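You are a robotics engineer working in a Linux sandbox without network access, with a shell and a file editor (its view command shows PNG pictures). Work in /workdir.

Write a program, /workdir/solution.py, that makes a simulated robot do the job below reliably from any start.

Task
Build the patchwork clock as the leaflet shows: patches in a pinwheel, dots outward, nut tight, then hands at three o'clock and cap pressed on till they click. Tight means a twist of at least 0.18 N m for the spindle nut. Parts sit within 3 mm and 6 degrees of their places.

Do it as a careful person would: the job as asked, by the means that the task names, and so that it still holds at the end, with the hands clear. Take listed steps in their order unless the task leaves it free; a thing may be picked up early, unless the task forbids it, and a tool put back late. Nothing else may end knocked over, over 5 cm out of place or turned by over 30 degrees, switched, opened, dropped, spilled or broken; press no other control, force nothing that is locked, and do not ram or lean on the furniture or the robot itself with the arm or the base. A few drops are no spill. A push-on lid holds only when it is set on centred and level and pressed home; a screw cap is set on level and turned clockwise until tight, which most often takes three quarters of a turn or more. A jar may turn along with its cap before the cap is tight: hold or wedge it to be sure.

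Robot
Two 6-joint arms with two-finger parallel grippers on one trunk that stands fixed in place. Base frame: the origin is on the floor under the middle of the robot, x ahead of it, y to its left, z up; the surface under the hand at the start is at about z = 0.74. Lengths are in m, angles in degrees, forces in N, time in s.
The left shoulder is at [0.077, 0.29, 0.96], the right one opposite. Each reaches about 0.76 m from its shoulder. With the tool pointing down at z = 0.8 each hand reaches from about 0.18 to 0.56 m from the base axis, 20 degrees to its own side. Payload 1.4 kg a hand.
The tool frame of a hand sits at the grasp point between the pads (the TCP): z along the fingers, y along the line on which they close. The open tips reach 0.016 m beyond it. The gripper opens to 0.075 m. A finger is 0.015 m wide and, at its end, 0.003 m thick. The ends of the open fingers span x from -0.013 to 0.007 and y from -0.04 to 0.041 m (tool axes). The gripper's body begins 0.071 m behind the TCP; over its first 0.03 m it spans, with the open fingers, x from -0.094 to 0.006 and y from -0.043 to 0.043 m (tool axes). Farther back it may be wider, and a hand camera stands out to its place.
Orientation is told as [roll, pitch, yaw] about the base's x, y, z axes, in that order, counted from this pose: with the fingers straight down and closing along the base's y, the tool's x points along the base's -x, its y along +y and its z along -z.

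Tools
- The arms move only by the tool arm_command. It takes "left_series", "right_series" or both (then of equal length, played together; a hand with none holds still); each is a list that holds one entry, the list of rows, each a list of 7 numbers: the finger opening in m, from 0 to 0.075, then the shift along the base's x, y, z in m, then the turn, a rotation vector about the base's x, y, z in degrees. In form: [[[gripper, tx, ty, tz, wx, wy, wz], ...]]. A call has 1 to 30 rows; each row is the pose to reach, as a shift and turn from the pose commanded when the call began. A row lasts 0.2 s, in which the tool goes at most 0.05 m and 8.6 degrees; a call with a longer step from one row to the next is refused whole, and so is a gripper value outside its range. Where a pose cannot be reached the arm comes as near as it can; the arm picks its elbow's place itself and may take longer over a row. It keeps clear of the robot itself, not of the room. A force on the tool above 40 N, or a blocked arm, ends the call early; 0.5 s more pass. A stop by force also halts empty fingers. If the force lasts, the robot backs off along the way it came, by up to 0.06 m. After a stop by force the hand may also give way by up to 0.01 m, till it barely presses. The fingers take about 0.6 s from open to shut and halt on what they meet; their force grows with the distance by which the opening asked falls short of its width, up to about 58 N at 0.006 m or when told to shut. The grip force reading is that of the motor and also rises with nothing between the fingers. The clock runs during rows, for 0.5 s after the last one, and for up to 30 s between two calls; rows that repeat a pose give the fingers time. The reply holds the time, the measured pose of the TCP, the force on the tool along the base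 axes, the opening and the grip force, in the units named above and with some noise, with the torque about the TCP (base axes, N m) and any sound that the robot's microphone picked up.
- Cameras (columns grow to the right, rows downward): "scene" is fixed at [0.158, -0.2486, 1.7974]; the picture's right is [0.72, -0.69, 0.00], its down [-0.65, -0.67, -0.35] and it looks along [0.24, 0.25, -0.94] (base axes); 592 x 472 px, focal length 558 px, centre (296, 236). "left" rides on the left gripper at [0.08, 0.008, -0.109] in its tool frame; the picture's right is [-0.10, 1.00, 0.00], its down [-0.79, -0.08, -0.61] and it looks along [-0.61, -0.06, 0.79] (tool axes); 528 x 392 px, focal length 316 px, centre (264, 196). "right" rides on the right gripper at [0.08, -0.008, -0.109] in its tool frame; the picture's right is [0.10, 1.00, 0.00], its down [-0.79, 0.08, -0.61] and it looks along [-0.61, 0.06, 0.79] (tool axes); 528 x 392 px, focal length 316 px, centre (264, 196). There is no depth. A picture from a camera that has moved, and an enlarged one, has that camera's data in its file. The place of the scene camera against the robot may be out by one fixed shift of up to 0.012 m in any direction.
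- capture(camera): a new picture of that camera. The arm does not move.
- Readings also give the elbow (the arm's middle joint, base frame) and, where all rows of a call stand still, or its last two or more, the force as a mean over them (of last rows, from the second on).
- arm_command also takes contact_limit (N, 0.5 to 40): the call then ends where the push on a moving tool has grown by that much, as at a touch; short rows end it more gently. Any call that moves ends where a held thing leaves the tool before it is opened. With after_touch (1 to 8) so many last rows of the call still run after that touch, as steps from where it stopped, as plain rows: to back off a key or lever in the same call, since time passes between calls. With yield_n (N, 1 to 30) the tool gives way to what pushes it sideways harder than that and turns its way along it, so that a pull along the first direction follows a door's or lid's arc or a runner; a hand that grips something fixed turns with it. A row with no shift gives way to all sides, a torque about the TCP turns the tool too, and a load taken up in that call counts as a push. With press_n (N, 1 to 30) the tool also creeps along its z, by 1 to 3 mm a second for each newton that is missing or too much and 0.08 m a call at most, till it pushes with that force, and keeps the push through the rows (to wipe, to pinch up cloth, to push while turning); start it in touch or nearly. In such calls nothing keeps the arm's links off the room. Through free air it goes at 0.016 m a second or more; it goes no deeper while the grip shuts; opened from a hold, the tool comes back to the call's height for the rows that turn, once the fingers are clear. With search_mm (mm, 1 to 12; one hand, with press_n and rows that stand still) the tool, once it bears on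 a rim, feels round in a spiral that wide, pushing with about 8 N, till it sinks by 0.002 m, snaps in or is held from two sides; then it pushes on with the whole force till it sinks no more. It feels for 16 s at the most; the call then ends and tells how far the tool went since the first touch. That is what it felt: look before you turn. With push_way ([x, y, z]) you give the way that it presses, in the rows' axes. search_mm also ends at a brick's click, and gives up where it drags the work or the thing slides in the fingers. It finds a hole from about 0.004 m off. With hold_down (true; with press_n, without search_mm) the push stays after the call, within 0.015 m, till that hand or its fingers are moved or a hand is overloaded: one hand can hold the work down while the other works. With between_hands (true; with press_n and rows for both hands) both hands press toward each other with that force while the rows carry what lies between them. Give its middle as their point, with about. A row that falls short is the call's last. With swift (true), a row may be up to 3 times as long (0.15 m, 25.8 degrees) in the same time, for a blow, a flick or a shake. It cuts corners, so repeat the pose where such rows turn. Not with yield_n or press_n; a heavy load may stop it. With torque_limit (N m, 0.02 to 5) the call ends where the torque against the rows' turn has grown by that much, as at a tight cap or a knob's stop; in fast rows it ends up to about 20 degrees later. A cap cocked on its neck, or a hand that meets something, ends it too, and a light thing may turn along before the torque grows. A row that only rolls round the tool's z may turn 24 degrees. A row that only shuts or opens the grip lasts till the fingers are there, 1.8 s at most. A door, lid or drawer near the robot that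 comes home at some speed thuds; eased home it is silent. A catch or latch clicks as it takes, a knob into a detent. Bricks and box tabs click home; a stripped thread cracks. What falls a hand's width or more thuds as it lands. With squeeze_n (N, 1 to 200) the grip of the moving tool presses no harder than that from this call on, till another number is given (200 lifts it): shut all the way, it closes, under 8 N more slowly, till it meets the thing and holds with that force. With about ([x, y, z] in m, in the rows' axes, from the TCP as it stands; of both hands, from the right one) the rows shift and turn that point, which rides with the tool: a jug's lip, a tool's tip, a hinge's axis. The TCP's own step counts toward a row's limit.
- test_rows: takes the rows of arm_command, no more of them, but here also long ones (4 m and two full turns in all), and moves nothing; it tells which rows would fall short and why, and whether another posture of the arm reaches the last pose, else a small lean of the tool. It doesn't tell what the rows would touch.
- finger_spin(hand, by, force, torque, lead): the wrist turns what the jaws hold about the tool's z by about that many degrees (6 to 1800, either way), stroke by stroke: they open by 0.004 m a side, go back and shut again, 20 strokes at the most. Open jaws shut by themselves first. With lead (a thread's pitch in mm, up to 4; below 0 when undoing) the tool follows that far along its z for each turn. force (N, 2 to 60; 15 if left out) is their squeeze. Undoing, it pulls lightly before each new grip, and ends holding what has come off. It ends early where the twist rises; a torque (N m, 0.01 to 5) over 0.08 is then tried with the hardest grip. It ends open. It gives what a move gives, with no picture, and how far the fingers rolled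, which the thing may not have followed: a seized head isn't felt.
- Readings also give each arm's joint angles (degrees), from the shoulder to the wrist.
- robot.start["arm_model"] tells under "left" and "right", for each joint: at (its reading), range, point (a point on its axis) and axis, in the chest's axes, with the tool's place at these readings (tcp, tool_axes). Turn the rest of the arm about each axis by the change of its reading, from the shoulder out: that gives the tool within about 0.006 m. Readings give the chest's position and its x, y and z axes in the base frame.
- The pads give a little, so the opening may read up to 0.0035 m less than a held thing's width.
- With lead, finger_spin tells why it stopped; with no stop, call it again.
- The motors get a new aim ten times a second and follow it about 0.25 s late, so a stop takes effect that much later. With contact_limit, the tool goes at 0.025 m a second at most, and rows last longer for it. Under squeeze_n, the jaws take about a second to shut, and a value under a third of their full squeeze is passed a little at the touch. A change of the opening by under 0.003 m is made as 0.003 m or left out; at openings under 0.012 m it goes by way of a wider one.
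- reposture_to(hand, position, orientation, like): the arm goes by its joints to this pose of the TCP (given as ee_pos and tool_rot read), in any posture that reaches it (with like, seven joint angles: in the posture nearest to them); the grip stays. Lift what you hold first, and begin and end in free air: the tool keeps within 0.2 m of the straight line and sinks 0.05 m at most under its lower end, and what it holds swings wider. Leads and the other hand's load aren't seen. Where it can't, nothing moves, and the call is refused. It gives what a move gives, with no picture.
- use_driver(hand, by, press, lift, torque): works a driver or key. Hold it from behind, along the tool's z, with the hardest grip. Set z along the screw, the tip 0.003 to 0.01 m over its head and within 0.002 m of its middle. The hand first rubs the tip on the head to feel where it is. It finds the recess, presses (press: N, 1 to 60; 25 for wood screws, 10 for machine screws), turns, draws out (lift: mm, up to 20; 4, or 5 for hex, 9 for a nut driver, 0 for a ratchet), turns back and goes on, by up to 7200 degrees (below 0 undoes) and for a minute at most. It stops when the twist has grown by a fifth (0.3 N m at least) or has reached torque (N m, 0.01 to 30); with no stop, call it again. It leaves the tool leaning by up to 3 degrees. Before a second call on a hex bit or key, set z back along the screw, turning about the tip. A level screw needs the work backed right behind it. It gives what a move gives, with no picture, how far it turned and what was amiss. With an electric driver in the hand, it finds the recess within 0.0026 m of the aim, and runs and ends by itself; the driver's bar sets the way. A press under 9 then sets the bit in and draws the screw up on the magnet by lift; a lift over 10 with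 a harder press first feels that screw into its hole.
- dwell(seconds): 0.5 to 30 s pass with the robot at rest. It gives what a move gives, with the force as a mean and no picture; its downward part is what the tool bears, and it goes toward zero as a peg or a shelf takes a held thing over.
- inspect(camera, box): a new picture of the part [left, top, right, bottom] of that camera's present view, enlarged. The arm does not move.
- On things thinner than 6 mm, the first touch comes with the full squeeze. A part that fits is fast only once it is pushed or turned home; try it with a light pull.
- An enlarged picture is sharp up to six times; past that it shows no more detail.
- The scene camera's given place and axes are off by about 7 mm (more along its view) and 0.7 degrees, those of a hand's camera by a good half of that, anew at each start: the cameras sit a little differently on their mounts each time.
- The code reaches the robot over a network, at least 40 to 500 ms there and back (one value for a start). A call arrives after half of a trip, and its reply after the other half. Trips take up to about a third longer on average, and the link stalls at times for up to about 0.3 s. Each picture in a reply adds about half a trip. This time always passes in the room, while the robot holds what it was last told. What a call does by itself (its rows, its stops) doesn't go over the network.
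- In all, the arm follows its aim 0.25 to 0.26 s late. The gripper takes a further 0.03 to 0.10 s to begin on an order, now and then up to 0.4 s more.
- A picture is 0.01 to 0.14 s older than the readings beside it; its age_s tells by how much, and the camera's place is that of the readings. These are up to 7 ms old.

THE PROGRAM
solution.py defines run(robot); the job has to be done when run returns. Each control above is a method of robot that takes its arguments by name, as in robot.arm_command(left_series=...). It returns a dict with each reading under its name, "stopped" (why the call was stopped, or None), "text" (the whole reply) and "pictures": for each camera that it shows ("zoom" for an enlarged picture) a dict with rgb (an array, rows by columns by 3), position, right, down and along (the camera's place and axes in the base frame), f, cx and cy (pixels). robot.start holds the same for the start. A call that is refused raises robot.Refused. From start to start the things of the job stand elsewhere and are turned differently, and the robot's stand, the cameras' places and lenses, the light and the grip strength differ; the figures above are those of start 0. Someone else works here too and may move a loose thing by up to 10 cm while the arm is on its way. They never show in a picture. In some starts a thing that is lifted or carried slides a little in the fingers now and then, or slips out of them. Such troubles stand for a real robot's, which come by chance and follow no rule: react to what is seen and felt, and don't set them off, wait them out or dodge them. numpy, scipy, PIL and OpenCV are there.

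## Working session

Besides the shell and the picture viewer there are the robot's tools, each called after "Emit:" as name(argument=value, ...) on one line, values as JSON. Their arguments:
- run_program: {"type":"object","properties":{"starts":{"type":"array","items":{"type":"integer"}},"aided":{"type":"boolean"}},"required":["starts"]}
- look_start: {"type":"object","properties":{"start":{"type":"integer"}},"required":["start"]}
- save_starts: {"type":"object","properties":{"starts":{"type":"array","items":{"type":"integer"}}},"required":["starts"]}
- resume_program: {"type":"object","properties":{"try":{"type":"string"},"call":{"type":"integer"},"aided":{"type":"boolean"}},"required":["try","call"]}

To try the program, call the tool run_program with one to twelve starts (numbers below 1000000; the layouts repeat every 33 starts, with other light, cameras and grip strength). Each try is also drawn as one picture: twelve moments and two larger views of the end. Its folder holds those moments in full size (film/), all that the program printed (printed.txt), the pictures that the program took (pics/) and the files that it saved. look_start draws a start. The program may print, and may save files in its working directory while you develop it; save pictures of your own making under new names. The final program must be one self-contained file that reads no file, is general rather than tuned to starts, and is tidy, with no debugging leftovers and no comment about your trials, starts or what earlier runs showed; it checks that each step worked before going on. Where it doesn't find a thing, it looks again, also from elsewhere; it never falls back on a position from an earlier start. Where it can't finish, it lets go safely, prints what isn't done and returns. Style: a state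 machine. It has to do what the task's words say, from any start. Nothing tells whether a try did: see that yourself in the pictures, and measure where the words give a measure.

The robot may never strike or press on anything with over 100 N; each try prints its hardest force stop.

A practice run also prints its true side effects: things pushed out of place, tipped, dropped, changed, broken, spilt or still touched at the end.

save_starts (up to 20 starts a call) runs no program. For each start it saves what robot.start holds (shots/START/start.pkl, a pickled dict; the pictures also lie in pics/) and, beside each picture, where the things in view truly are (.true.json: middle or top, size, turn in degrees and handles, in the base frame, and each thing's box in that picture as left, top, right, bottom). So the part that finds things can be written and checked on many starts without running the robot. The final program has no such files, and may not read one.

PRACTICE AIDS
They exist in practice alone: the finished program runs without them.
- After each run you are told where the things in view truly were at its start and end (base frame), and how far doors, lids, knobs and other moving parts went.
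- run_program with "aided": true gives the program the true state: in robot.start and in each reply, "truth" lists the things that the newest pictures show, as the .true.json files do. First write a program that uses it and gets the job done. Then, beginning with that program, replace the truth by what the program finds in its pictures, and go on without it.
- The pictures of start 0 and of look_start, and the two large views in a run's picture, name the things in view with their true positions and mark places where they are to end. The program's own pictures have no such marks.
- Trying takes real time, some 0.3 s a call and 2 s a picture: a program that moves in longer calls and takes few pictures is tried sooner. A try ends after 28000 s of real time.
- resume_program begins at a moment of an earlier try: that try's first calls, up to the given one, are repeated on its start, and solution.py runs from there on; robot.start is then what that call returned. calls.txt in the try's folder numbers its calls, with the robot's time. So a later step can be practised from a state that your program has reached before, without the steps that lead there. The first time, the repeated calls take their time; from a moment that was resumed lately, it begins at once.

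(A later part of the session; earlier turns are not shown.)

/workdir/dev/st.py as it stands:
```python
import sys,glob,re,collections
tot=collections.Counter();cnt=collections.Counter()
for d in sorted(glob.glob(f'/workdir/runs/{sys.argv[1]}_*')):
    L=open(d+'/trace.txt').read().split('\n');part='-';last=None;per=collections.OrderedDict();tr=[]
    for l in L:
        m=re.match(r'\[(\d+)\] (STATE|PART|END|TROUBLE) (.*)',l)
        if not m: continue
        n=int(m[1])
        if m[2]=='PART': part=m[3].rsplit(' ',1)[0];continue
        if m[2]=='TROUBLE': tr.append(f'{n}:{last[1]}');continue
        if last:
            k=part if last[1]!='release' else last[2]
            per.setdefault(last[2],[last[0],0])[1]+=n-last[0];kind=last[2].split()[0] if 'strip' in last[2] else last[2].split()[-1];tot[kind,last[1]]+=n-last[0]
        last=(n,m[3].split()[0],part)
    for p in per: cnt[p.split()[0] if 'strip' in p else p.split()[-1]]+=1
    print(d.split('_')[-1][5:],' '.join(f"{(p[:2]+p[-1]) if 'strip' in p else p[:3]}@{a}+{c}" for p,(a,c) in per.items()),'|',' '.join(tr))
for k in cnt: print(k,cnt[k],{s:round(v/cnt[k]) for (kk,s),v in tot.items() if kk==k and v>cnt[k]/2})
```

Emit:
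run_program(starts=[0,1,2,3,4,5,6,7,8,12,14,16], aided=true)

```text
start 0: the program ran to its end; ended at 1896 s after 1590 calls; force stops 0; side effects: none; picture: runs/029_start0/film.png
truly, at the start (base frame, m): clock board middle [0.452, 0.096, 0.782], turned -92.0 degrees; clock patch middle [0.357, 0.254, 0.756], turned 99.0 degrees; clock patch middle [0.391, 0.432, 0.755], turned 138.0 degrees; clock patch middle [0.544, 0.248, 0.758], turned 166.0 degrees; clock patch middle [0.52, 0.409, 0.758], turned -87.0 degrees; hour strip middle [0.575, -0.072, 0.753], turned -134.0 degrees; hour strip middle [0.478, -0.238, 0.753], turned -103.0 degrees; hour strip middle [0.55, -0.158, 0.753], turned -90.0 degrees; hour strip middle [0.576, -0.215, 0.753], turned 174.0 degrees; centre square middle [0.49, -0.089, 0.755], turned -135.0 degrees; spindle nut middle [0.46, -0.13, 0.75], turned 180.0 degrees; hour hand middle [0.381, -0.059, 0.757], turned 158.0 degrees; minute hand middle [0.347, -0.19, 0.752], turned 90.0 degrees; spindle cap middle [0.496, -0.173, 0.752], turned 54.0 degrees; patch board middle [0.464, 0.317, 0.743], turned -90.0 degrees; clock parts board middle [0.48, -0.13, 0.746], turned -90.0 degrees
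truly, at the end (base frame, m): clock board middle [0.447, 0.095, 0.782], turned -116.0 degrees; clock patch middle [0.491, 0.119, 0.776], turned -116.0 degrees; clock patch middle [0.456, 0.046, 0.776], turned 154.0 degrees; clock patch middle [0.383, 0.081, 0.776], turned 64.0 degrees; clock patch middle [0.418, 0.154, 0.776], turned -26.0 degrees; hour strip middle [0.419, 0.063, 0.771], turned 154.0 degrees; hour strip middle [0.4, 0.117, 0.771], turned 64.0 degrees; hour strip middle [0.454, 0.137, 0.771], turned -26.0 degrees; hour strip middle [0.473, 0.082, 0.771], turned -116.0 degrees; centre square middle [0.436, 0.1, 0.779], turned 151.0 degrees; spindle nut middle [0.437, 0.1, 0.792], turned 141.0 degrees; hour hand middle [0.428, 0.083, 0.803], turned -116.0 degrees; minute hand middle [0.464, 0.087, 0.813], turned -116.0 degrees; spindle cap middle [0.437, 0.1, 0.825], turned 85.0 degrees; patch board middle [0.464, 0.317, 0.743], turned -90.0 degrees; clock parts board middle [0.48, -0.13, 0.746], turned -90.0 degrees
While in state 'release': the clock is not where it was
The clock is built.

start 1: the program ran to its end; ended at 1999 s after 1468 calls; force stops 0; side effects: none; picture: runs/029_start1/film.png
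truly, at the start (base frame, m): clock board middle [0.443, -0.009, 0.782], turned -89.0 degrees; clock patch middle [0.357, 0.148, 0.756], turned 98.0 degrees; clock patch middle [0.36, 0.234, 0.757], turned -36.0 degrees; clock patch middle [0.574, 0.178, 0.756], turned -179.0 degrees; clock patch middle [0.576, 0.283, 0.756], turned 41.0 degrees; hour strip middle [0.562, -0.136, 0.753], turned -87.0 degrees; hour strip middle [0.55, -0.202, 0.753], turned -90.0 degrees; hour strip middle [0.558, -0.284, 0.753], turned 58.0 degrees; hour strip middle [0.476, -0.258, 0.753], turned -86.0 degrees; centre square middle [0.423, -0.128, 0.755], turned 49.0 degrees; spindle nut middle [0.458, -0.204, 0.75], turned 125.0 degrees; hour hand middle [0.381, -0.182, 0.757], turned 166.0 degrees; minute hand middle [0.28, -0.267, 0.744], turned -141.0 degrees; clock parts board middle [0.48, -0.23, 0.746], turned -90.0 degrees; patch board middle [0.465, 0.215, 0.743], turned -90.0 degrees
truly, at the end (base frame, m): clock board middle [0.442, -0.01, 0.782], turned -90.0 degrees; clock patch middle [0.471, 0.031, 0.776], turned -90.0 degrees; clock patch middle [0.471, -0.05, 0.776], turned -180.0 degrees; clock patch middle [0.39, -0.052, 0.776], turned 90.0 degrees; clock patch middle [0.39, 0.03, 0.776], turned 0.0 degrees; hour strip middle [0.471, -0.01, 0.771], turned -90.0 degrees; hour strip middle [0.43, 0.03, 0.771], turned 0.0 degrees; hour strip middle [0.39, -0.011, 0.771], turned 91.0 degrees; hour strip middle [0.431, -0.051, 0.771], turned -179.0 degrees; centre square middle [0.431, -0.011, 0.779], turned -179.0 degrees; spindle nut middle [0.43, -0.01, 0.792], turned 138.0 degrees; hour hand middle [0.43, -0.029, 0.803], turned -90.0 degrees; minute hand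 middle [0.46, -0.011, 0.813], turned -91.0 degrees; spindle cap middle [0.43, -0.01, 0.825], turned -152.0 degrees; patch board middle [0.465, 0.215, 0.743], turned -90.0 degrees; clock parts board middle [0.48, -0.23, 0.746], turned -90.0 degrees

start 2: the program ran to its end; ended at 1700 s after 1317 calls; force stops 0; side effects: none; picture: runs/029_start2/film.png
truly, at the start (base frame, m): clock board middle [0.457, 0.05, 0.782], turned -90.0 degrees; clock patch middle [0.378, 0.178, 0.758], turned 12.0 degrees; clock patch middle [0.386, 0.313, 0.758], turned -45.0 degrees; clock patch middle [0.556, 0.25, 0.758], turned -147.0 degrees; clock patch middle [0.496, 0.343, 0.758], turned -60.0 degrees; hour strip middle [0.534, -0.095, 0.753], turned 0.0 degrees; hour strip middle [0.55, -0.152, 0.753], turned -90.0 degrees; hour strip middle [0.55, -0.208, 0.753], turned -90.0 degrees; hour strip middle [0.584, -0.28, 0.753], turned 19.0 degrees; centre square middle [0.478, -0.106, 0.755], turned 73.0 degrees; spindle nut middle [0.46, -0.18, 0.75], turned 180.0 degrees; hour hand middle [0.419, -0.124, 0.75], turned -87.0 degrees; minute hand middle [0.231, -0.169, 0.744], turned -3.0 degrees; spindle cap middle [0.435, -0.266, 0.752], turned -72.0 degrees; patch board middle [0.465, 0.265, 0.743], turned -90.0 degrees; clock parts board middle [0.48, -0.18, 0.746], turned -90.0 degrees
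truly, at the end (base frame, m): clock board middle [0.455, 0.049, 0.782], turned -91.0 degrees; clock patch middle [0.484, 0.09, 0.776], turned -91.0 degrees; clock patch middle [0.484, 0.008, 0.776], turned 179.0 degrees; clock patch middle [0.402, 0.009, 0.776], turned 89.0 degrees; clock patch middle [0.403, 0.091, 0.776], turned -1.0 degrees; hour strip middle [0.403, 0.05, 0.771], turned 89.0 degrees; hour strip middle [0.484, 0.049, 0.771], turned -91.0 degrees; hour strip middle [0.444, 0.09, 0.771], turned -1.0 degrees; hour strip middle [0.443, 0.009, 0.771], turned 179.0 degrees; centre square middle [0.443, 0.049, 0.779], turned 89.0 degrees; spindle nut middle [0.443, 0.05, 0.792], turned -177.0 degrees; hour hand middle [0.443, 0.031, 0.803], turned -90.0 degrees; minute hand middle [0.473, 0.05, 0.813], turned -89.0 degrees; spindle cap middle [0.443, 0.05, 0.825], turned 27.0 degrees; patch board middle [0.465, 0.265, 0.743], turned -90.0 degrees; clock parts board middle [0.48, -0.18, 0.746], turned -90.0 degrees
The clock is built.

start 3: the program ran to its end; ended at 2128 s after 1310 calls; force stops 0; side effects: none; picture: runs/029_start3/film.png
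truly, at the start (base frame, m): clock board middle [0.504, 0.044, 0.782], turned -99.0 degrees; clock patch middle [0.415, 0.215, 0.758], turned 0.0 degrees; clock patch middle [0.415, 0.315, 0.758], turned -90.0 degrees; clock patch middle [0.561, 0.211, 0.758], turned -113.0 degrees; clock patch middle [0.496, 0.34, 0.758], turned -106.0 degrees; hour strip middle [0.566, -0.09, 0.753], turned 48.0 degrees; hour strip middle [0.55, -0.152, 0.753], turned -90.0 degrees; hour strip middle [0.55, -0.208, 0.753], turned -90.0 degrees; hour strip middle [0.576, -0.257, 0.753], turned -97.0 degrees; centre square middle [0.475, -0.134, 0.755], turned -40.0 degrees; spindle nut middle [0.46, -0.18, 0.75], turned 180.0 degrees; hour hand middle [0.416, -0.108, 0.754], turned 45.0 degrees; minute hand middle [0.355, -0.235, 0.745], turned 93.0 degrees; spindle cap middle [0.46, -0.25, 0.752], turned 180.0 degrees; clock parts board middle [0.48, -0.18, 0.746], turned -90.0 degrees; patch board middle [0.465, 0.265, 0.743], turned -90.0 degrees
truly, at the end (base frame, m): clock board middle [0.503, 0.044, 0.782], turned -99.0 degrees; clock patch middle [0.537, 0.079, 0.776], turned -99.0 degrees; clock patch middle [0.525, -0.001, 0.776], turned 171.0 degrees; clock patch middle [0.445, 0.011, 0.776], turned 81.0 degrees; clock patch middle [0.457, 0.092, 0.776], turned -9.0 degrees; hour strip middle [0.485, 0.005, 0.771], turned 171.0 degrees; hour strip middle [0.451, 0.051, 0.771], turned 81.0 degrees; hour strip middle [0.497, 0.085, 0.771], turned -9.0 degrees; hour strip middle [0.531, 0.039, 0.771], turned -99.0 degrees; centre square middle [0.491, 0.046, 0.779], turned -9.0 degrees; spindle nut middle [0.491, 0.045, 0.792], turned -111.0 degrees; hour hand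 middle [0.488, 0.027, 0.803], turned -97.0 degrees; minute hand middle [0.355, -0.235, 0.745], turned 93.0 degrees; spindle cap middle [0.46, -0.25, 0.752], turned 180.0 degrees; patch board middle [0.465, 0.265, 0.743], turned -90.0 degrees; clock leaflet middle [0.776, -0.055, 0.873], turned -82.0 degrees
While in state 'pick': the minute hand is not where it was

start 4: the program ran to its end; ended at 1649 s after 1354 calls; force stops 0; side effects: none; picture: runs/029_start4/film.png
truly, at the start (base frame, m): clock board middle [0.506, 0.156, 0.782], turned -90.0 degrees; clock patch middle [0.422, 0.314, 0.758], turned -28.0 degrees; clock patch middle [0.423, 0.448, 0.758], turned -69.0 degrees; clock patch middle [0.605, 0.317, 0.758], turned 49.0 degrees; clock patch middle [0.625, 0.43, 0.756], turned 113.0 degrees; hour strip middle [0.497, -0.083, 0.753], turned -109.0 degrees; hour strip middle [0.592, -0.057, 0.753], turned -93.0 degrees; hour strip middle [0.589, -0.113, 0.753], turned -93.0 degrees; hour strip middle [0.608, -0.177, 0.753], turned 149.0 degrees; centre square middle [0.483, 0.006, 0.755], turned -124.0 degrees; spindle nut middle [0.534, -0.131, 0.75], turned -6.0 degrees; hour hand middle [0.432, 0.008, 0.757], turned 92.0 degrees; minute hand middle [0.431, -0.144, 0.758], turned 94.0 degrees; spindle cap middle [0.497, -0.15, 0.752], turned 177.0 degrees; patch board middle [0.515, 0.365, 0.743], turned -90.0 degrees; clock parts board middle [0.521, -0.081, 0.746], turned -93.0 degrees
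truly, at the end (base frame, m): clock board middle [0.505, 0.156, 0.782], turned -90.0 degrees; clock patch middle [0.534, 0.196, 0.776], turned -90.0 degrees; clock patch middle [0.534, 0.115, 0.776], turned -180.0 degrees; clock patch middle [0.453, 0.116, 0.776], turned 90.0 degrees; clock patch middle [0.453, 0.197, 0.776], turned 0.0 degrees; hour strip middle [0.534, 0.156, 0.771], turned -90.0 degrees; hour strip middle [0.453, 0.156, 0.771], turned 90.0 degrees; hour strip middle [0.493, 0.197, 0.771], turned 0.0 degrees; hour strip middle [0.493, 0.116, 0.771], turned 180.0 degrees; centre square middle [0.494, 0.156, 0.779], turned 179.0 degrees; spindle nut middle [0.493, 0.156, 0.792], turned -143.0 degrees; hour hand middle [0.494, 0.138, 0.803], turned -87.0 degrees; minute hand middle [0.523, 0.156, 0.813], turned -90.0 degrees; spindle cap middle [0.493, 0.156, 0.825], turned 166.0 degrees; patch board middle [0.515, 0.365, 0.743], turned -90.0 degrees
The clock is built.

start 5: the program ran to its end; ended at 1780 s after 1401 calls; force stops 0; side effects: none; picture: runs/029_start5/film.png
truly, at the start (base frame, m): clock board middle [0.497, 0.107, 0.782], turned -92.0 degrees; clock patch middle [0.473, 0.285, 0.758], turned -32.0 degrees; clock patch middle [0.485, 0.433, 0.752], turned -106.0 degrees; clock patch middle [0.643, 0.269, 0.752], turned 165.0 degrees; clock patch middle [0.562, 0.3, 0.758], turned -173.0 degrees; hour strip middle [0.6, -0.046, 0.753], turned -90.0 degrees; hour strip middle [0.497, -0.068, 0.753], turned 131.0 degrees; hour strip middle [0.635, -0.175, 0.753], turned 156.0 degrees; hour strip middle [0.58, -0.237, 0.753], turned -83.0 degrees; centre square middle [0.478, -0.174, 0.755],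 turned -88.0 degrees; spindle nut middle [0.544, -0.125, 0.75], turned 27.0 degrees; hour hand middle [0.408, -0.089, 0.748], turned -87.0 degrees; minute hand middle [0.398, -0.174, 0.748], turned -154.0 degrees; spindle cap middle [0.51, -0.2, 0.752], turned 180.0 degrees; patch board middle [0.515, 0.315, 0.743], turned -90.0 degrees
truly, at the end (base frame, m): clock board middle [0.497, 0.107, 0.782], turned -92.0 degrees; clock patch middle [0.527, 0.147, 0.776], turned -92.0 degrees; clock patch middle [0.524, 0.066, 0.776], turned 177.0 degrees; clock patch middle [0.443, 0.069, 0.776], turned 88.0 degrees; clock patch middle [0.446, 0.15, 0.776], turned -2.0 degrees; hour strip middle [0.445, 0.109, 0.771], turned 88.0 degrees; hour strip middle [0.484, 0.067, 0.771], turned 178.0 degrees; hour strip middle [0.526, 0.106, 0.771], turned -91.0 degrees; hour strip middle [0.486, 0.148, 0.771], turned -2.0 degrees; centre square middle [0.485, 0.108, 0.779], turned -96.0 degrees; spindle nut middle [0.485, 0.108, 0.792], turned -162.0 degrees; hour hand middle [0.485, 0.089, 0.803], turned -92.0 degrees; minute hand middle [0.515, 0.107, 0.813], turned -92.0 degrees; spindle cap middle [0.485, 0.108, 0.825], turned 157.0 degrees; patch board middle [0.514, 0.315, 0.743], turned -90.0 degrees; clock parts board middle [0.53, -0.13, 0.746], turned -90.0 degrees
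The clock is built.

start 6: the program ran to its end; ended at 1579 s after 1373 calls; force stops 0; side effects: none; picture: runs/029_start6/film.png
truly, at the start (base frame, m): clock board middle [0.51, 0.055, 0.782], turned -93.0 degrees; clock patch middle [0.425, 0.229, 0.758], turned 139.0 degrees; clock patch middle [0.411, 0.336, 0.756], turned -81.0 degrees; clock patch middle [0.601, 0.195, 0.758], turned 152.0 degrees; clock patch middle [0.558, 0.279, 0.758], turned -13.0 degrees; hour strip middle [0.624, -0.098, 0.753], turned -105.0 degrees; hour strip middle [0.568, -0.099, 0.753], turned 177.0 degrees; hour strip middle [0.618, -0.171, 0.753], turned 18.0 degrees; hour strip middle [0.546, -0.268, 0.753], turned 134.0 degrees; centre square middle [0.562, -0.205, 0.755], turned -78.0 degrees; spindle nut middle [0.498, -0.155, 0.75], turned 82.0 degrees; hour hand middle [0.435, -0.114, 0.757], turned -90.0 degrees; minute hand middle [0.364, -0.244, 0.744], turned -168.0 degrees; spindle cap middle [0.491, -0.282, 0.752], turned -78.0 degrees; patch board middle [0.519, 0.268, 0.743], turned -89.0 degrees
truly, at the end (base frame, m): clock board middle [0.509, 0.055, 0.782], turned -93.0 degrees; clock patch middle [0.54, 0.094, 0.776], turned -93.0 degrees; clock patch middle [0.536, 0.013, 0.776], turned 177.0 degrees; clock patch middle [0.455, 0.018, 0.776], turned 87.0 degrees; clock patch middle [0.459, 0.098, 0.776], turned -3.0 degrees; hour strip middle [0.5, 0.096, 0.771], turned -3.0 degrees; hour strip middle [0.495, 0.015, 0.771], turned 177.0 degrees; hour strip middle [0.538, 0.054, 0.771], turned -93.0 degrees; hour strip middle [0.457, 0.057, 0.771], turned 87.0 degrees; centre square middle [0.497, 0.056, 0.779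], turned -93.0 degrees; spindle nut middle [0.497, 0.056, 0.792], turned 106.0 degrees; hour hand middle [0.496, 0.037, 0.803], turned -94.0 degrees; minute hand middle [0.527, 0.054, 0.813], turned -94.0 degrees; spindle cap middle [0.497, 0.056, 0.825], turned 9.0 degrees; patch board middle [0.519, 0.268, 0.743], turned -89.0 degrees; clock parts board middle [0.53, -0.18, 0.746], turned -90.0 degrees
The clock is built.

start 7: the program ran to its end; ended at 1949 s after 1317 calls; force stops 0; side effects: none; picture: runs/029_start7/film.png
truly, at the start (base frame, m): clock board middle [0.49, 0.052, 0.782], turned -82.0 degrees; clock patch middle [0.456, 0.204, 0.758], turned -132.0 degrees; clock patch middle [0.43, 0.304, 0.758], turned -27.0 degrees; clock patch middle [0.645, 0.223, 0.752], turned -48.0 degrees; clock patch middle [0.633, 0.309, 0.752], turned 86.0 degrees; hour strip middle [0.629, -0.086, 0.753], turned -59.0 degrees; hour strip middle [0.6, -0.152, 0.753], turned -90.0 degrees; hour strip middle [0.6, -0.208, 0.753], turned -90.0 degrees; hour strip middle [0.584, -0.29, 0.753], turned 20.0 degrees; centre square middle [0.49, -0.283, 0.755], turned -165.0 degrees; spindle nut middle [0.49, -0.199, 0.75], turned -17.0 degrees; hour hand middle [0.449, -0.158, 0.757], turned -176.0 degrees; minute hand middle [0.44, -0.207, 0.759], turned 68.0 degrees; spindle cap middle [0.53, -0.244, 0.752], turned 18.0 degrees; patch board middle [0.515, 0.265, 0.743], turned -90.0 degrees; clock parts board middle [0.53, -0.18, 0.746], turned -90.0 degrees
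truly, at the end (base frame, m): clock board middle [0.488, 0.054, 0.782], turned -80.0 degrees; clock patch middle [0.508, 0.099, 0.776], turned -80.0 degrees; clock patch middle [0.523, 0.019, 0.776], turned -170.0 degrees; clock patch middle [0.443, 0.005, 0.776], turned 100.0 degrees; clock patch middle [0.429, 0.084, 0.776], turned 11.0 degrees; hour strip middle [0.468, 0.092, 0.771], turned 10.0 degrees; hour strip middle [0.436, 0.045, 0.771], turned 100.0 degrees; hour strip middle [0.516, 0.059, 0.771], turned -80.0 degrees; hour strip middle [0.483, 0.012, 0.771], turned -170.0 degrees; centre square middle [0.476, 0.052, 0.779], turned -170.0 degrees; spindle nut middle [0.476, 0.052, 0.792], turned -9.0 degrees; hour hand middle [0.479, 0.034, 0.803], turned -79.0 degrees; minute hand middle [0.505, 0.057, 0.813], turned -79.0 degrees; spindle cap middle [0.476, 0.052, 0.825], turned 56.0 degrees; patch board middle [0.507, 0.265, 0.743], turned -89.0 degrees; clock parts board middle [0.53, -0.18, 0.746], turned -90.0 degrees
The clock is built.

start 8: the program ran to its end; ended at 1968 s after 1344 calls; force stops 0; side effects: none; picture: runs/029_start8/film.png
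truly, at the start (base frame, m): clock board middle [0.45, 0.156, 0.782], turned -93.0 degrees; clock patch middle [0.369, 0.337, 0.758], turned 115.0 degrees; clock patch middle [0.353, 0.47, 0.755], turned -80.0 degrees; clock patch middle [0.584, 0.356, 0.752], turned -7.0 degrees; clock patch middle [0.548, 0.453, 0.758], turned 80.0 degrees; hour strip middle [0.355, 0.04, 0.748], turned 124.0 degrees; hour strip middle [0.55, -0.052, 0.753], turned -90.0 degrees; hour strip middle [0.578, 0.023, 0.753], turned -19.0 degrees; hour strip middle [0.536, -0.185, 0.753], turned 145.0 degrees; centre square middle [0.495, 0.025, 0.755], turned 88.0 degrees; spindle nut middle [0.439, -0.071, 0.75], turned 147.0 degrees; hour hand middle [0.361, -0.022, 0.753], turned 163.0 degrees; minute hand middle [0.399, -0.121, 0.757], turned -98.0 degrees; spindle cap middle [0.46, -0.15, 0.752], turned 180.0 degrees; clock parts board middle [0.48, -0.08, 0.746], turned -90.0 degrees; patch board middle [0.465, 0.365, 0.743], turned -90.0 degrees
truly, at the end (base frame, m): clock board middle [0.45, 0.157, 0.782], turned -93.0 degrees; clock patch middle [0.481, 0.195, 0.776], turned -93.0 degrees; clock patch middle [0.476, 0.114, 0.776], turned 177.0 degrees; clock patch middle [0.395, 0.119, 0.776], turned 86.0 degrees; clock patch middle [0.4, 0.2, 0.776], turned -3.0 degrees; hour strip middle [0.478, 0.155, 0.771], turned -93.0 degrees; hour strip middle [0.397, 0.16, 0.771], turned 86.0 degrees; hour strip middle [0.435, 0.117, 0.771], turned 177.0 degrees; hour strip middle [0.44, 0.198, 0.771], turned -3.0 degrees; centre square middle [0.438, 0.157, 0.779], turned 85.0 degrees; spindle nut middle [0.438, 0.157, 0.792], turned 179.0 degrees; hour hand middle [0.437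, 0.139, 0.803], turned -94.0 degrees; minute hand middle [0.468, 0.155, 0.813], turned -94.0 degrees; spindle cap middle [0.438, 0.157, 0.825], turned 169.0 degrees; patch board middle [0.463, 0.365, 0.743], turned -90.0 degrees; clock parts board middle [0.48, -0.08, 0.746], turned -90.0 degrees
The clock is built.

start 12: the program ran to its end; ended at 2075 s after 1263 calls; force stops 0; side effects: none; picture: runs/029_start12/film.png
truly, at the start (base frame, m): clock board middle [0.45, 0.05, 0.782], turned -91.0 degrees; clock patch middle [0.413, 0.246, 0.758], turned -19.0 degrees; clock patch middle [0.282, 0.303, 0.752], turned -89.0 degrees; clock patch middle [0.548, 0.205, 0.758], turned 117.0 degrees; clock patch middle [0.518, 0.325, 0.758], turned 93.0 degrees; hour strip middle [0.532, -0.146, 0.753], turned 38.0 degrees; hour strip middle [0.584, -0.266, 0.753], turned -178.0 degrees; hour strip middle [0.55, -0.208, 0.753], turned -90.0 degrees; hour strip middle [0.526, -0.267, 0.753], turned 131.0 degrees; centre square middle [0.437, -0.078, 0.755], turned -98.0 degrees; spindle nut middle [0.473, -0.161, 0.75], turned 15.0 degrees; hour hand middle [0.385, -0.114, 0.757], turned -90.0 degrees; minute hand middle [0.34, -0.239, 0.745], turned 148.0 degrees; spindle cap middle [0.454, -0.231, 0.752], turned -70.0 degrees; patch board middle [0.456, 0.262, 0.743], turned -95.0 degrees; clock parts board middle [0.48, -0.18, 0.746], turned -90.0 degrees
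truly, at the end (base frame, m): clock board middle [0.452, 0.048, 0.782], turned -91.0 degrees; clock patch middle [0.481, 0.088, 0.776], turned -91.0 degrees; clock patch middle [0.48, 0.007, 0.776], turned 179.0 degrees; clock patch middle [0.399, 0.009, 0.776], turned 89.0 degrees; clock patch middle [0.4, 0.09, 0.776], turned -1.0 degrees; hour strip middle [0.4, 0.049, 0.771], turned 89.0 degrees; hour strip middle [0.44, 0.008, 0.771], turned 179.0 degrees; hour strip middle [0.481, 0.048, 0.771], turned -91.0 degrees; hour strip middle [0.441, 0.089, 0.771], turned -1.0 degrees; centre square middle [0.44, 0.048, 0.779], turned -92.0 degrees; spindle nut middle [0.44, 0.049, 0.792], turned 106.0 degrees; hour hand middle [0.44, 0.03, 0.803], turned -91.0 degrees; minute hand middle [0.47, 0.047, 0.813], turned -92.0 degrees; spindle cap middle [0.44, 0.049, 0.825], turned -87.0 degrees; patch board middle [0.456, 0.262, 0.743], turned -95.0 degrees; clock parts board middle [0.48, -0.18, 0.746], turned -90.0 degrees

start 14: the program ran to its end; ended at 1725 s after 1344 calls; force stops 0; side effects: none; picture: runs/029_start14/film.png
truly, at the start (base frame, m): clock board middle [0.476, 0.039, 0.782], turned -91.0 degrees; clock patch middle [0.404, 0.189, 0.758], turned 71.0 degrees; clock patch middle [0.369, 0.327, 0.758], turned 102.0 degrees; clock patch middle [0.503, 0.184, 0.758], turned -145.0 degrees; clock patch middle [0.545, 0.352, 0.758], turned 51.0 degrees; hour strip middle [0.559, -0.117, 0.753], turned -92.0 degrees; hour strip middle [0.558, -0.173, 0.753], turned -92.0 degrees; hour strip middle [0.556, -0.229, 0.753], turned -92.0 degrees; hour strip middle [0.554, -0.285, 0.753], turned -92.0 degrees; centre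 square middle [0.505, -0.113, 0.755], turned -75.0 degrees; spindle nut middle [0.467, -0.198, 0.75], turned 178.0 degrees; hour hand middle [0.431, -0.132, 0.75], turned -91.0 degrees; minute hand middle [0.289, -0.222, 0.744], turned 80.0 degrees; spindle cap middle [0.451, -0.279, 0.752], turned -38.0 degrees; patch board middle [0.465, 0.265, 0.743], turned -90.0 degrees; clock parts board middle [0.487, -0.199, 0.746], turned -92.0 degrees
truly, at the end (base frame, m): clock board middle [0.475, 0.037, 0.782], turned -90.0 degrees; clock patch middle [0.503, 0.077, 0.776], turned -90.0 degrees; clock patch middle [0.503, -0.004, 0.776], turned 180.0 degrees; clock patch middle [0.422, -0.003, 0.776], turned 90.0 degrees; clock patch middle [0.422, 0.078, 0.776], turned 0.0 degrees; hour strip middle [0.463, 0.077, 0.771], turned 0.0 degrees; hour strip middle [0.503, 0.037, 0.771], turned -90.0 degrees; hour strip middle [0.422, 0.037, 0.771], turned 89.0 degrees; hour strip middle [0.462, -0.003, 0.771], turned 180.0 degrees; centre square middle [0.462, 0.037, 0.779], turned -91.0 degrees; spindle nut middle [0.463, 0.037, 0.792], turned -173.0 degrees; hour hand middle [0.462, 0.019, 0.803], turned -91.0 degrees; minute hand middle [0.493, 0.036, 0.813], turned -92.0 degrees; spindle cap middle [0.463, 0.037, 0.825], turned -59.0 degrees; patch board middle [0.465, 0.265, 0.743], turned -90.0 degrees; clock parts board middle [0.487, -0.199, 0.746], turned -92.0 degrees
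The clock is built.

start 16: the program ran to its end; ended at 1935 s after 1397 calls; force stops 0; side effects: none; picture: runs/029_start16/film.png
truly, at the start (base frame, m): clock board middle [0.504, -0.006, 0.782], turned -90.0 degrees; clock patch middle [0.412, 0.141, 0.758], turned 118.0 degrees; clock patch middle [0.428, 0.235, 0.758], turned 103.0 degrees; clock patch middle [0.57, 0.14, 0.758], turned 161.0 degrees; clock patch middle [0.57, 0.288, 0.758], turned 138.0 degrees; hour strip middle [0.6, -0.146, 0.753], turned -90.0 degrees; hour strip middle [0.472, -0.299, 0.753], turned 1.0 degrees; hour strip middle [0.633, -0.264, 0.753], turned 64.0 degrees; hour strip middle [0.623, -0.205, 0.753], turned -86.0 degrees; centre square middle [0.516, -0.21, 0.755], turned 2.0 degrees; spindle nut middle [0.512, -0.266, 0.75], turned -177.0 degrees; hour hand middle [0.443, -0.16, 0.759], turned -159.0 degrees; minute hand middle [0.4, -0.274, 0.752], turned 113.0 degrees; spindle cap middle [0.551, -0.323, 0.752], turned 116.0 degrees; patch board middle [0.498, 0.222, 0.743], turned -88.0 degrees
truly, at the end (base frame, m): clock board middle [0.501, -0.006, 0.782], turned -90.0 degrees; clock patch middle [0.53, 0.035, 0.776], turned -90.0 degrees; clock patch middle [0.53, -0.047, 0.776], turned -179.0 degrees; clock patch middle [0.449, -0.047, 0.776], turned 90.0 degrees; clock patch middle [0.449, 0.034, 0.776], turned 1.0 degrees; hour strip middle [0.53, -0.006, 0.771], turned -90.0 degrees; hour strip middle [0.49, -0.047, 0.771], turned -180.0 degrees; hour strip middle [0.449, -0.007, 0.771], turned 91.0 degrees; hour strip middle [0.489, 0.034, 0.771], turned 1.0 degrees; centre square middle [0.489, -0.006, 0.779],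 turned -91.0 degrees; spindle nut middle [0.489, -0.006, 0.792], turned -85.0 degrees; hour hand middle [0.49, -0.025, 0.803], turned -87.0 degrees; minute hand middle [0.519, -0.007, 0.813], turned -90.0 degrees; spindle cap middle [0.489, -0.006, 0.825], turned 164.0 degrees; patch board middle [0.498, 0.222, 0.743], turned -88.0 degrees; clock parts board middle [0.53, -0.23, 0.746], turned -90.0 degrees
While in state 'align': a straight move is out of reach
While in state 'release': a straight move is out of reach
The clock is built.
```

```bash
cd /workdir; nproc; for d in runs/029_*; do echo $d $(grep -h VERDICT $d/trace.txt) $(grep STATE $d/trace.txt | tail -1); grep "TRUE square" $d/trace.txt | awk '{printf "%s %s %s%s/%s; ", $1,$4,$7,$8,$NF}' | cut -c1-900 | sed 's/.*centresquare\/\(lower\|release\)//'; echo; done; python3 dev/st.py 029 | cut -c1-260
```

```text
2
runs/029_start0 [1590] VERDICT OK [1589] STATE report t 1895.80 cpu 153.40
; [1295] -1.00 nutbefore/screw; [1297] -4.00 nutbefore/tighten; [1299] -3.00 nutbefore/release; 

runs/029_start1 [1468] VERDICT OK [1467] STATE finish t 1997.50 cpu 128.02
; [1181] 2.00 nutbefore/screw; [1240] 1.00 nutbefore/release; 

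runs/029_start12 [1263] VERDICT OK [1262] STATE finish t 2072.00 cpu 115.66
[151] -7.00 centresquare/plan; [169] 1.00 centresquare/align; [326] 0.00 strip2/insert; [453] 1.00 strip4/insert; [841] 0.00 nutbefore/screw; [1004] -1.00 nutbefore/choose; 

runs/029_start14 [1344] VERDICT OK [1343] STATE report t 1724.70 cpu 118.75
[141] 16.00 centresquare/plan; [161] 14.00 centresquare/carry; [166] 3.00 centresquare/align; [187] 2.00 centresquare/insert; [277] 1.00 strip1/align; [438] 0.00 strip3/lower; [946] 1.00 nutbefore/insert; [1124] 0.00 nutbefore/tighten; [1129] -1.00 nutbefore/release; 

runs/029_start16 [1397] VERDICT OK [1396] STATE report t 1934.50 cpu 138.37
[145] 2.00 centresquare/plan; [151] -5.00 centresquare/choose; [166] -4.00 centresquare/carry; [171] 3.00 centresquare/align; [177] 1.00 centresquare/insert; [374] 0.00 strip3/insert; [446] -1.00 strip4/insert; [505] 0.00 redpatch/insert; [1166] -1.00 nutbefore/choose; 

runs/029_start2 [1317] VERDICT OK [1316] STATE report t 1699.20 cpu 122.82
[156] -17.00 centresquare/plan; [171] -18.00 centresquare/carry; [176] 2.00 centresquare/align; [191] 1.00 centresquare/insert; [286] 0.00 strip1/insert; [373] -1.00 strip2/align; [440] 0.00 strip3/insert; [527] -1.00 strip4/insert; [1087] 0.00 nutbefore/tighten; 

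runs/029_start3 [1310] VERDICT BAD seen 13 ['hand 329.3/-168/90', 'cap 306.3/0/0'] [1309] STATE plan t 2114.30 cpu 154.31
[164] -31.00 centresquare/plan; [169] -29.00 centresquare/pick; [182] -27.00 centresquare/carry; [187] 1.00 centresquare/align; [197] 2.00 centresquare/insert; [312] 1.00 strip1/insert; [481] 0.00 strip3/insert; 

runs/029_start4 [1354] VERDICT OK [1353] STATE report t 1648.60 cpu 114.29
[133] -34.00 centresquare/plan; [159] 2.00 centresquare/align; [181] 1.00 centresquare/insert; [269] 0.00 strip1/insert; [1068] -1.00 nutbefore/release; 

runs/029_start5 [1401] VERDICT OK [1400] STATE report t 1779.90 cpu 141.64
[168] 4.00 centresquare/plan; [189] 2.00 centresquare/choose; [207] 4.00 centresquare/carry; [212] 2.00 centresquare/align; [223] 1.00 centresquare/insert; [329] 0.00 strip1/insert; [952] -3.00 nutbefore/insert; [958] -4.00 nutbefore/screw; 

runs/029_start6 [1373] VERDICT OK [1372] STATE report t 1579.00 cpu 121.22
; [274] 0.00 strip1/insert; [803] 1.00 bluepatch/insert; [1077] 0.00 nutbefore/screw; 

runs/029_start7 [1317] VERDICT OK [1316] STATE report t 1948.40 cpu 113.68
; [1047] -1.00 nutbefore/screw; [1082] 0.00 nutbefore/choose; 

runs/029_start8 [1344] VERDICT OK [1343] STATE report t 1967.00 cpu 118.74
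[140] 1.00 centresquare/plan; [163] 2.00 centresquare/align; [175] 0.00 centresquare/insert; [190] 1.00 centresquare/insert; [338] -1.00 strip2/insert; [1095] -2.00 nutbefore/release; 

0 -@0+149 cen@149+171 st1@238+96 st2@334+87 st3@421+90 st4@511+94 red@605+79 tea@684+68 yel@752+74 blu@826+124 nut@1032+283 hou@1315+76 min@1391+115 cap@1506+83 | 1304:release
1 -@0+150 cen@150+163 st1@232+45 st2@277+68 st3@345+69 st4@414+51 red@465+91 tea@556+39 yel@595+139 blu@734+181 nut@996+250 hou@1246+65 min@1311+70 cap@1381+86 | 
12 -@0+151 cen@151+61 st1@212+76 st2@288+55 st3@343+40 st4@383+82 red@465+60 tea@525+62 yel@587+93 blu@680+108 nut@788+216 hou@1004+58 min@1062+103 cap@1165+97 | 
14 -@0+141 cen@141+102 st1@243+45 st2@288+71 st3@359+90 st4@449+87 red@536+57 tea@593+79 yel@672+86 blu@758+131 nut@889+246 hou@1135+85 min@1220+46 cap@1266+77 | 
16 -@0+145 cen@145+72 st1@217+62 st2@279+46 st3@325+66 st4@391+76 red@467+60 tea@527+80 yel@607+132 blu@739+93 nut@832+334 hou@1166+94 min@1260+67 cap@1327+69 | 872:align 873:release
2 -@0+156 cen@156+62 st1@218+80 st2@298+86 st3@384+80 st4@464+80 red@544+78 tea@622+67 yel@689+75 blu@764+85 nut@849+246 hou@1095+65 min@1160+81 cap@1241+75 | 
3 -@0+164 cen@164+77 st1@241+83 st2@324+109 st3@433+72 st4@505+115 red@620+71 tea@691+66 yel@757+96 blu@853+69 nut@922+264 hou@1186+94 min@1280+29 | 1287:pick
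4 -@0+133 cen@133+76 st1@209+75 st2@284+104 st3@388+65 st4@453+79 red@532+59 tea@591+44 yel@635+84 blu@719+100 nut@819+255 hou@1074+93 min@1167+82 cap@1249+104 | 
5 -@0+168 cen@168+84 st1@252+89 st2@341+52 st3@393+89 st4@482+114 red@596+52 tea@648+45 yel@693+79 blu@772+111 nut@883+256 hou@1139+78 min@1217+69 cap@1286+114 | 
6 -@0+148 cen@148+72 st1@220+75 st2@295+87 st3@382+98 st4@480+70 red@550+56 tea@606+79 yel@685+89 blu@774+104 nut@878+299 hou@1177+78 min@1255+59 cap@1314+58 | 
7 -@0+144 cen@144+68 st1@212+92 st2@304+84 st3@388+68 st4@456+46 red@502+59 tea@561+35 yel@596+92 blu@688+141 nut@829+253 hou@1082+80 min@1162+83 cap@1245+71 | 
8 -@0+140 cen@140+65 st1@205+75 st2@280+75 st3@355+63 st4@418+67 red@485+74 tea@559+67 yel@626+97 blu@723+140 nut@863+238 hou@1101+70 min@1171+62 cap@1233+110 | 
- 12 {'begin': 4, 'calibrate': 44, 'survey': 101}
square 12 {'plan': 4, 'approach': 7, 'pick': 16, 'set_down': 1, 'bring': 5, 'align': 27, 'insert': 11, 'lower': 7, 'release': 7, 'review': 4}
strip 48 {'approach': 7, 'pick': 25, 'set_down': 3, 'bring': 5, 'align': 18, 'insert': 8, 'lower': 4, 'release': 6}
patch 48 {'approach': 4, 'pick': 19, 'bring': 5, 'align': 22, 'insert': 14, 'lower': 7, 'release': 6, 'review': 5, 'set_down': 1}
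nut 12 {'approach': 6, 'pick': 17, 'bring': 5, 'align': 19, 'insert': 10, 'screw': 23, 'tighten': 7, 'regrip': 164, 'release': 6, 'find': 2, 'set_down': 1}
hand 24 {'approach': 5, 'pick': 20, 'bring': 5, 'align': 19, 'insert': 9, 'lower': 3, 'click': 4, 'release': 6, 'set_down': 2, 'find': 2}
cap 11 {'approach': 6, 'pick': 16, 'bring': 5, 'align': 16, 'insert': 5, 'click': 5, 'release': 6, 'review': 23, 'finish': 2, 'set_down': 2}
```

```bash
cd /workdir; dev/tr 029_start0 1255 1316 'stroke|tighten|nut|TRUE|TEXT|TROUBLE' 230; echo; dev/tr 029_start5 925 962 'seat|sank|insert|stroke|TRUE|seating' 200; echo; for d in runs/029_*; do echo $d; grep -h "stroke stopped\|  tighten" $d/trace.txt | sed 's/lag \[[^]]*\]//' | awk '{printf "%s %s %s | ", $1,$3,$(NF-2)}'; echo; done
```

```text
[1265] stroke 12 [-28.48 44.33 82.03 59.22 -12.8 -108.5] lag [-0.1 2.1 -0.58 1.22 1.27 -1.09] [-6.1 2.6 4.7] [-0.01 0.08 0.11] w 24.40 dp [-2.3 1.46 -2.29]
[1272] nut 0.76 [-0.02 0.45 18.02] 18.47 0.09 clock [443.12 108.89 770.01] -0.16
[1280] TEXT stopped in row 4 (left hand): the torque grew by the amount asked; the commanded pose is now the measured one
[1281] stroke stopped 13 [-28.48 42.3 85.23 52.13 14.7 93.29] [0.11 0.26 0.07]
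[1281] STATE tighten t 1538.30
[1282] tighten 91.00 lag [0.01 0.62 2.34 -1.96 -0.5 -1.29] [5.4 -4.4 6.8] [0.15 0.11 0.18] w 24.40
[1283] tighten 88.82 lag [-0.23 0.49 1.65 -2.11 1.12 -1.17] [1.6 -1.3 3.] [0. 0.16 0.15] w 24.10
[1284] tighten 86.41 lag [0.32 0.42 2.61 -2. -1.2 -0.83] [5.7 -3.4 7.5] [0.12 0.05 0.07] w 24.10
[1285] tighten 84.09 lag [-0.14 0.63 2.25 -1.49 1.09 -0.57] [4.9 -3.6 6.9] [0.05 0.14 -0.02] w 23.80
[1286] tighten 82.60 lag [0.25 0.53 0.03 2.2 -1.14 -1.15] [-2.2 -0.6 1.3] [0.12 0.04 -0.02] w 23.40
[1287] tighten 80.32 lag [-0.13 0.72 2.07 -1.36 0.95 -0.93] [3.5 -3. 5.8] [0.04 0.06 0.06] w 23.10
[1288] tighten 79.11 lag [0.16 0.65 -0.15 2.36 -1.15 -1.79] [-0.3 -1.2 -0.4] [0.1 -0.01 0.2] w 23.10
[1289] tighten 77.21 lag [-0.21 0.53 0.07 -1.85 0.19 -1.95] [2.3 -2.7 1.7] [0.02 0.1 0.22] w 23.10
[1290] tighten 75.30 lag [0.19 1.14 1.26 -0.51 -1.23 -2.09] [4. -2.5 6.8] [0.23 0.19 0.25] w 23.10
[1291] tighten 73.89 lag [-0.16 3.55 0.03 2.33 -1.22 -2.73] [-3.9 3.1 7.] [-0.12 -0.24 0.34] w 23.10
[1292] tighten 71.91 lag [0.16 0.89 1.68 -0.99 -1.18 -2.81] [5.5 -4.7 7.] [0.27 0.24 0.39] w 23.10
[1293] tighten 70.51 lag [-0.23 3.72 -0.26 2.47 -1.19 -3.45] [-4.7 3.4 6.9] [-0.21 -0.23 0.46] w 23.10
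[1294] tighten 66.39 lag [0.16 0.58 -0.04 -1.4 -0.93 -1.38] [0.5 -0.5 0.2] [0.07 0.07 0.1] w 23.10
[1295] tighten 65.69 lag [-0.26 0.69 1.79 -0.81 1.2 -2.72] [6.2 -4.2 5.7] [0.14 0.31 0.37] w 23.10
[1295] TRUE square -1.00 clock -95.00 nut before screw
[1296] TEXT stopped in row 11 (left hand): the torque grew by the amount asked; the commanded pose is now the measured one
[1297] stroke stopped 14 [-28.18 39.14 91.75 34.53 2.01 10.5] [0.05 -0.01 0.07]
[1297] STATE tighten t 1558.40
[1297] TRUE square -4.00 clock -114.00 nut before tighten
[1298] tighten 10.30 lag [0.1 2.67 1.42 -1.42 -1.53 -3.25] [-2.3 0. 6.8] [0.07 0.14 0.45] w 23.40
[1299] tighten 8.52 lag [0.2 0.62 0.18 -1.44 -1.62 -3.41] [-4.1 -0.6 1.7] [0.15 -0.08 0.56] w 23.40
[1299] TRUE square -3.00 clock -116.00 nut before release
[1304] TROUBLE the clock is not where it was
[1307] PART nut 2
[1311] identify nut False 0.79 0.79 0.85 0.79 [439.76 112.07 789.22] 1.02
[1311] identify nut True 0.80 0.80 0.85 0.75 [439.9 112. 798.21] 178.99
[1315] RESULT nut True 0.75 0.85 [-0.14 -0.23 0.18 -0.55 1.56 0.]

[925] seating left 0.08 open 41.58 [0. 0. 18.]
[931] seat [2.86 0.16 -51.44 -0.07 0.57 0.] ledge 37.00 gap 14.44 aside 3.63 F [0.3 0. 0.4]
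[933] seat [-0.07 -1.14 -51.12 0.21 -0.11 0.] ledge 37.00 gap 14.12 aside 1.57 F [-4.2 0.7 -0.8]
[935] seat [-0.87 -1.14 -39.19 -0.26 0.12 0.] ledge 37.00 gap 2.19 aside 1.43 F [-0.5 -0.7 -1.]
[935] STATE insert t 1080.30
[936] sank 2.19 2 [-0. 1.1 0.06 -0.05 0.08 0.11] [-2.3 1.16 -8.74] [-1.6 0.4 1.4]
[939] insert [1.89 -2.07 -30.8 -0.57 -0.64 -0.] gap -6.20 depth 0.00 sight [0.36 0.5 -0.79]
[939] seat [1.89 -2.07 -30.8 -0.57 -0.64 -0.] ledge 21.00 gap 9.80 aside 3.68 F [4.5 -1.2 0.5]
[941] seat [-0.34 -0.27 -30.85 -0.2 -0.14 -0.] ledge 21.00 gap 9.85 aside 0.82 F [2.2 -0.4 0.]
[943] seat [-0.38 -0.29 -23.19 -0.14 -0.83 -0.] ledge 21.00 gap 2.19 aside 0.85 F [4.7 -2.5 0.]
[943] STATE insert t 1087.30
[944] sank 2.19 2 [0.04 0.76 0.11 -0.02 0.11 -0.01] [-2.04 1.51 -6.32] [1.2 -0.8 3.2]
[947] insert [1.69 -0.59 -17.61 -0.14 -1.63 0.] gap -3.39 depth 0.00 sight [0.35 0.5 -0.79]
[947] seat [1.69 -0.59 -17.61 -0.14 -1.63 0.] ledge 10.50 gap 7.11 aside 2.85 F [2.8 -1.6 -0.4]
[949] seat [-0.16 -0.39 -10.07 -0.35 -0.42 -0.] ledge 10.50 gap -0.43 aside 0.44 F [0.2 0.4 -1.4]
[952] seat [-0.82 0.62 -12.29 -0.08 -0.29 0.] ledge 10.50 gap 1.79 aside 0.40 F [-6.7 2.2 -1.7]
[952] STATE insert t 1094.60
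[952] TRUE square -3.00 clock -92.00 nut before insert
[953] sank 1.79 2 [-0.03 0.47 0.1 -0.18 0.11 -0.01] [-0.99 0.49 -4.1] [-1.8 -0.6 3.]
[955] sank 0 5 [0.02 0.2 0.11 -0.14 0.02 0.01] [-0.4 0.43 -2.02] [-5.8 2.1 7.1]
[958] insert [0.32 -0.31 -9.18 -0.5 -0.44 -0.] gap -1.32 depth 0.00 sight [0.36 0.5 -0.79]
[958] TRUE square -4.00 clock -92.00 nut before screw
[960] stroke 1 [-27.11 46.91 75.78 57.08 -7.29 -106.91] lag [0.34 -0.61 1.83 1.58 1.3 -1.2] [7.2 -4.7 3.] [-0.22 0.02 0.08] w 23.20 dp [-0.32 1.3 -0.59]

runs/029_start0
[1094] stopped 0.28 | [1095] -43.79 0.11] | [1096] -45.02 0.15] | [1097] -47.31 0.11] | [1281] stopped [0.11 | [1282] 91.00 0.18] | [1283] 88.82 0.15] | [1284] 86.41 0.07] | [1285] 84.09 -0.02] | [1286] 82.60 -0.02] | [1287] 80.32 0.06] | [1288] 79.11 ] | [1289] 77.21 0.22] | [1290] 75.30 0.25] | [1291] 73.89 0.34] | [1292] 71.91 0.39] | [1293] 70.51 0.46] | [1294] 66.39 ] | [1295] 65.69 0.37] | [1297] stopped 0.05 | [1298] 10.30 0.45] | [1299] 8.52 0.56] | 
runs/029_start1
[1235] stopped 0.02 | [1236] 68.81 0.32] | [1237] 67.60 0.43] | [1238] 65.79 0.47] | [1239] 63.40 0.48] | [1240] 61.60 0.51] | 
runs/029_start12
[995] stopped [-0.06 | [996] -58.39 0.45] | [997] -59.72 ] | [998] -61.30 0.57] | 
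runs/029_start14
[1124] stopped [-0.01 | [1125] -66.78 0.27] | [1126] -68.09 0.32] | [1127] -70.00 0.43] | [1128] -71.59 0.47] | [1129] -73.60 0.52] | 
runs/029_start16
[1158] stopped 0.06 | [1159] -101.79 0.42] | [1160] -103.09 0.53] | 
runs/029_start2
[899] stopped 0.05 | [900] -78.39 0.07] | [901] -80.19 0.12] | [1087] stopped 0.01 | [1088] 99.12 0.47] | [1089] 97.50 0.58] | 
runs/029_start3
[1178] stopped 0.1 | [1179] -105.19 0.37] | [1180] -106.60 0.53] | 
runs/029_start4
[1065] stopped -0.09 | [1066] 22.60 0.41] | [1067] 21.10 0.44] | [1068] 19.70 0.52] | 
runs/029_start5
[1130] stopped -0.08 | [1131] 20.69 0.39] | [1132] 19.29 0.44] | [1133] 17.51 0.52] | 
runs/029_start6
[1169] stopped [-0.1 | [1170] 54.40 0.46] | [1171] 53.00 0.54] | 
runs/029_start7
[893] stopped 0.17 | [1044] stopped 0.05 | [1045] -104.19 0.41] | [1046] -105.79 0.49] | [1047] -108.28 0.45] | [1068] stopped [0.02 | [1069] 99.40 0.08] | [1070] 96.99 -0.04] | [1071] 94.12 -0.14] | [1072] 92.91 -0.07] | [1073] 91.49 0.11] | [1074] 90.50 0.31] | [1075] 89.41 0.48] | [1076] 87.81 0.58] | 
runs/029_start8
[922] stopped [-0.01 | [923] -76.90 0.11] | [924] -78.89 0.06] | [925] -80.79 0.05] | [926] -82.52 0.07] | [927] -84.99 0.09] | [928] -86.90 0.08] | [929] -89.20 0.09] | [930] -91.00 0.07] | [931] -93.10 0.12] | [932] -95.60 0.07] | [933] -97.39 ] | [934] -99.31 0.07] | [935] -101.50 0.08] | [936] -103.89 0.07] | [1089] stopped [-0.05 | [1090] -53.61 0.35] | [1091] -55.39 0.41] | [1092] -57.10 0.43] | [1093] -58.61 0.48] | [1094] -60.40 ] | [1095] -62.33 0.55] | 
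```

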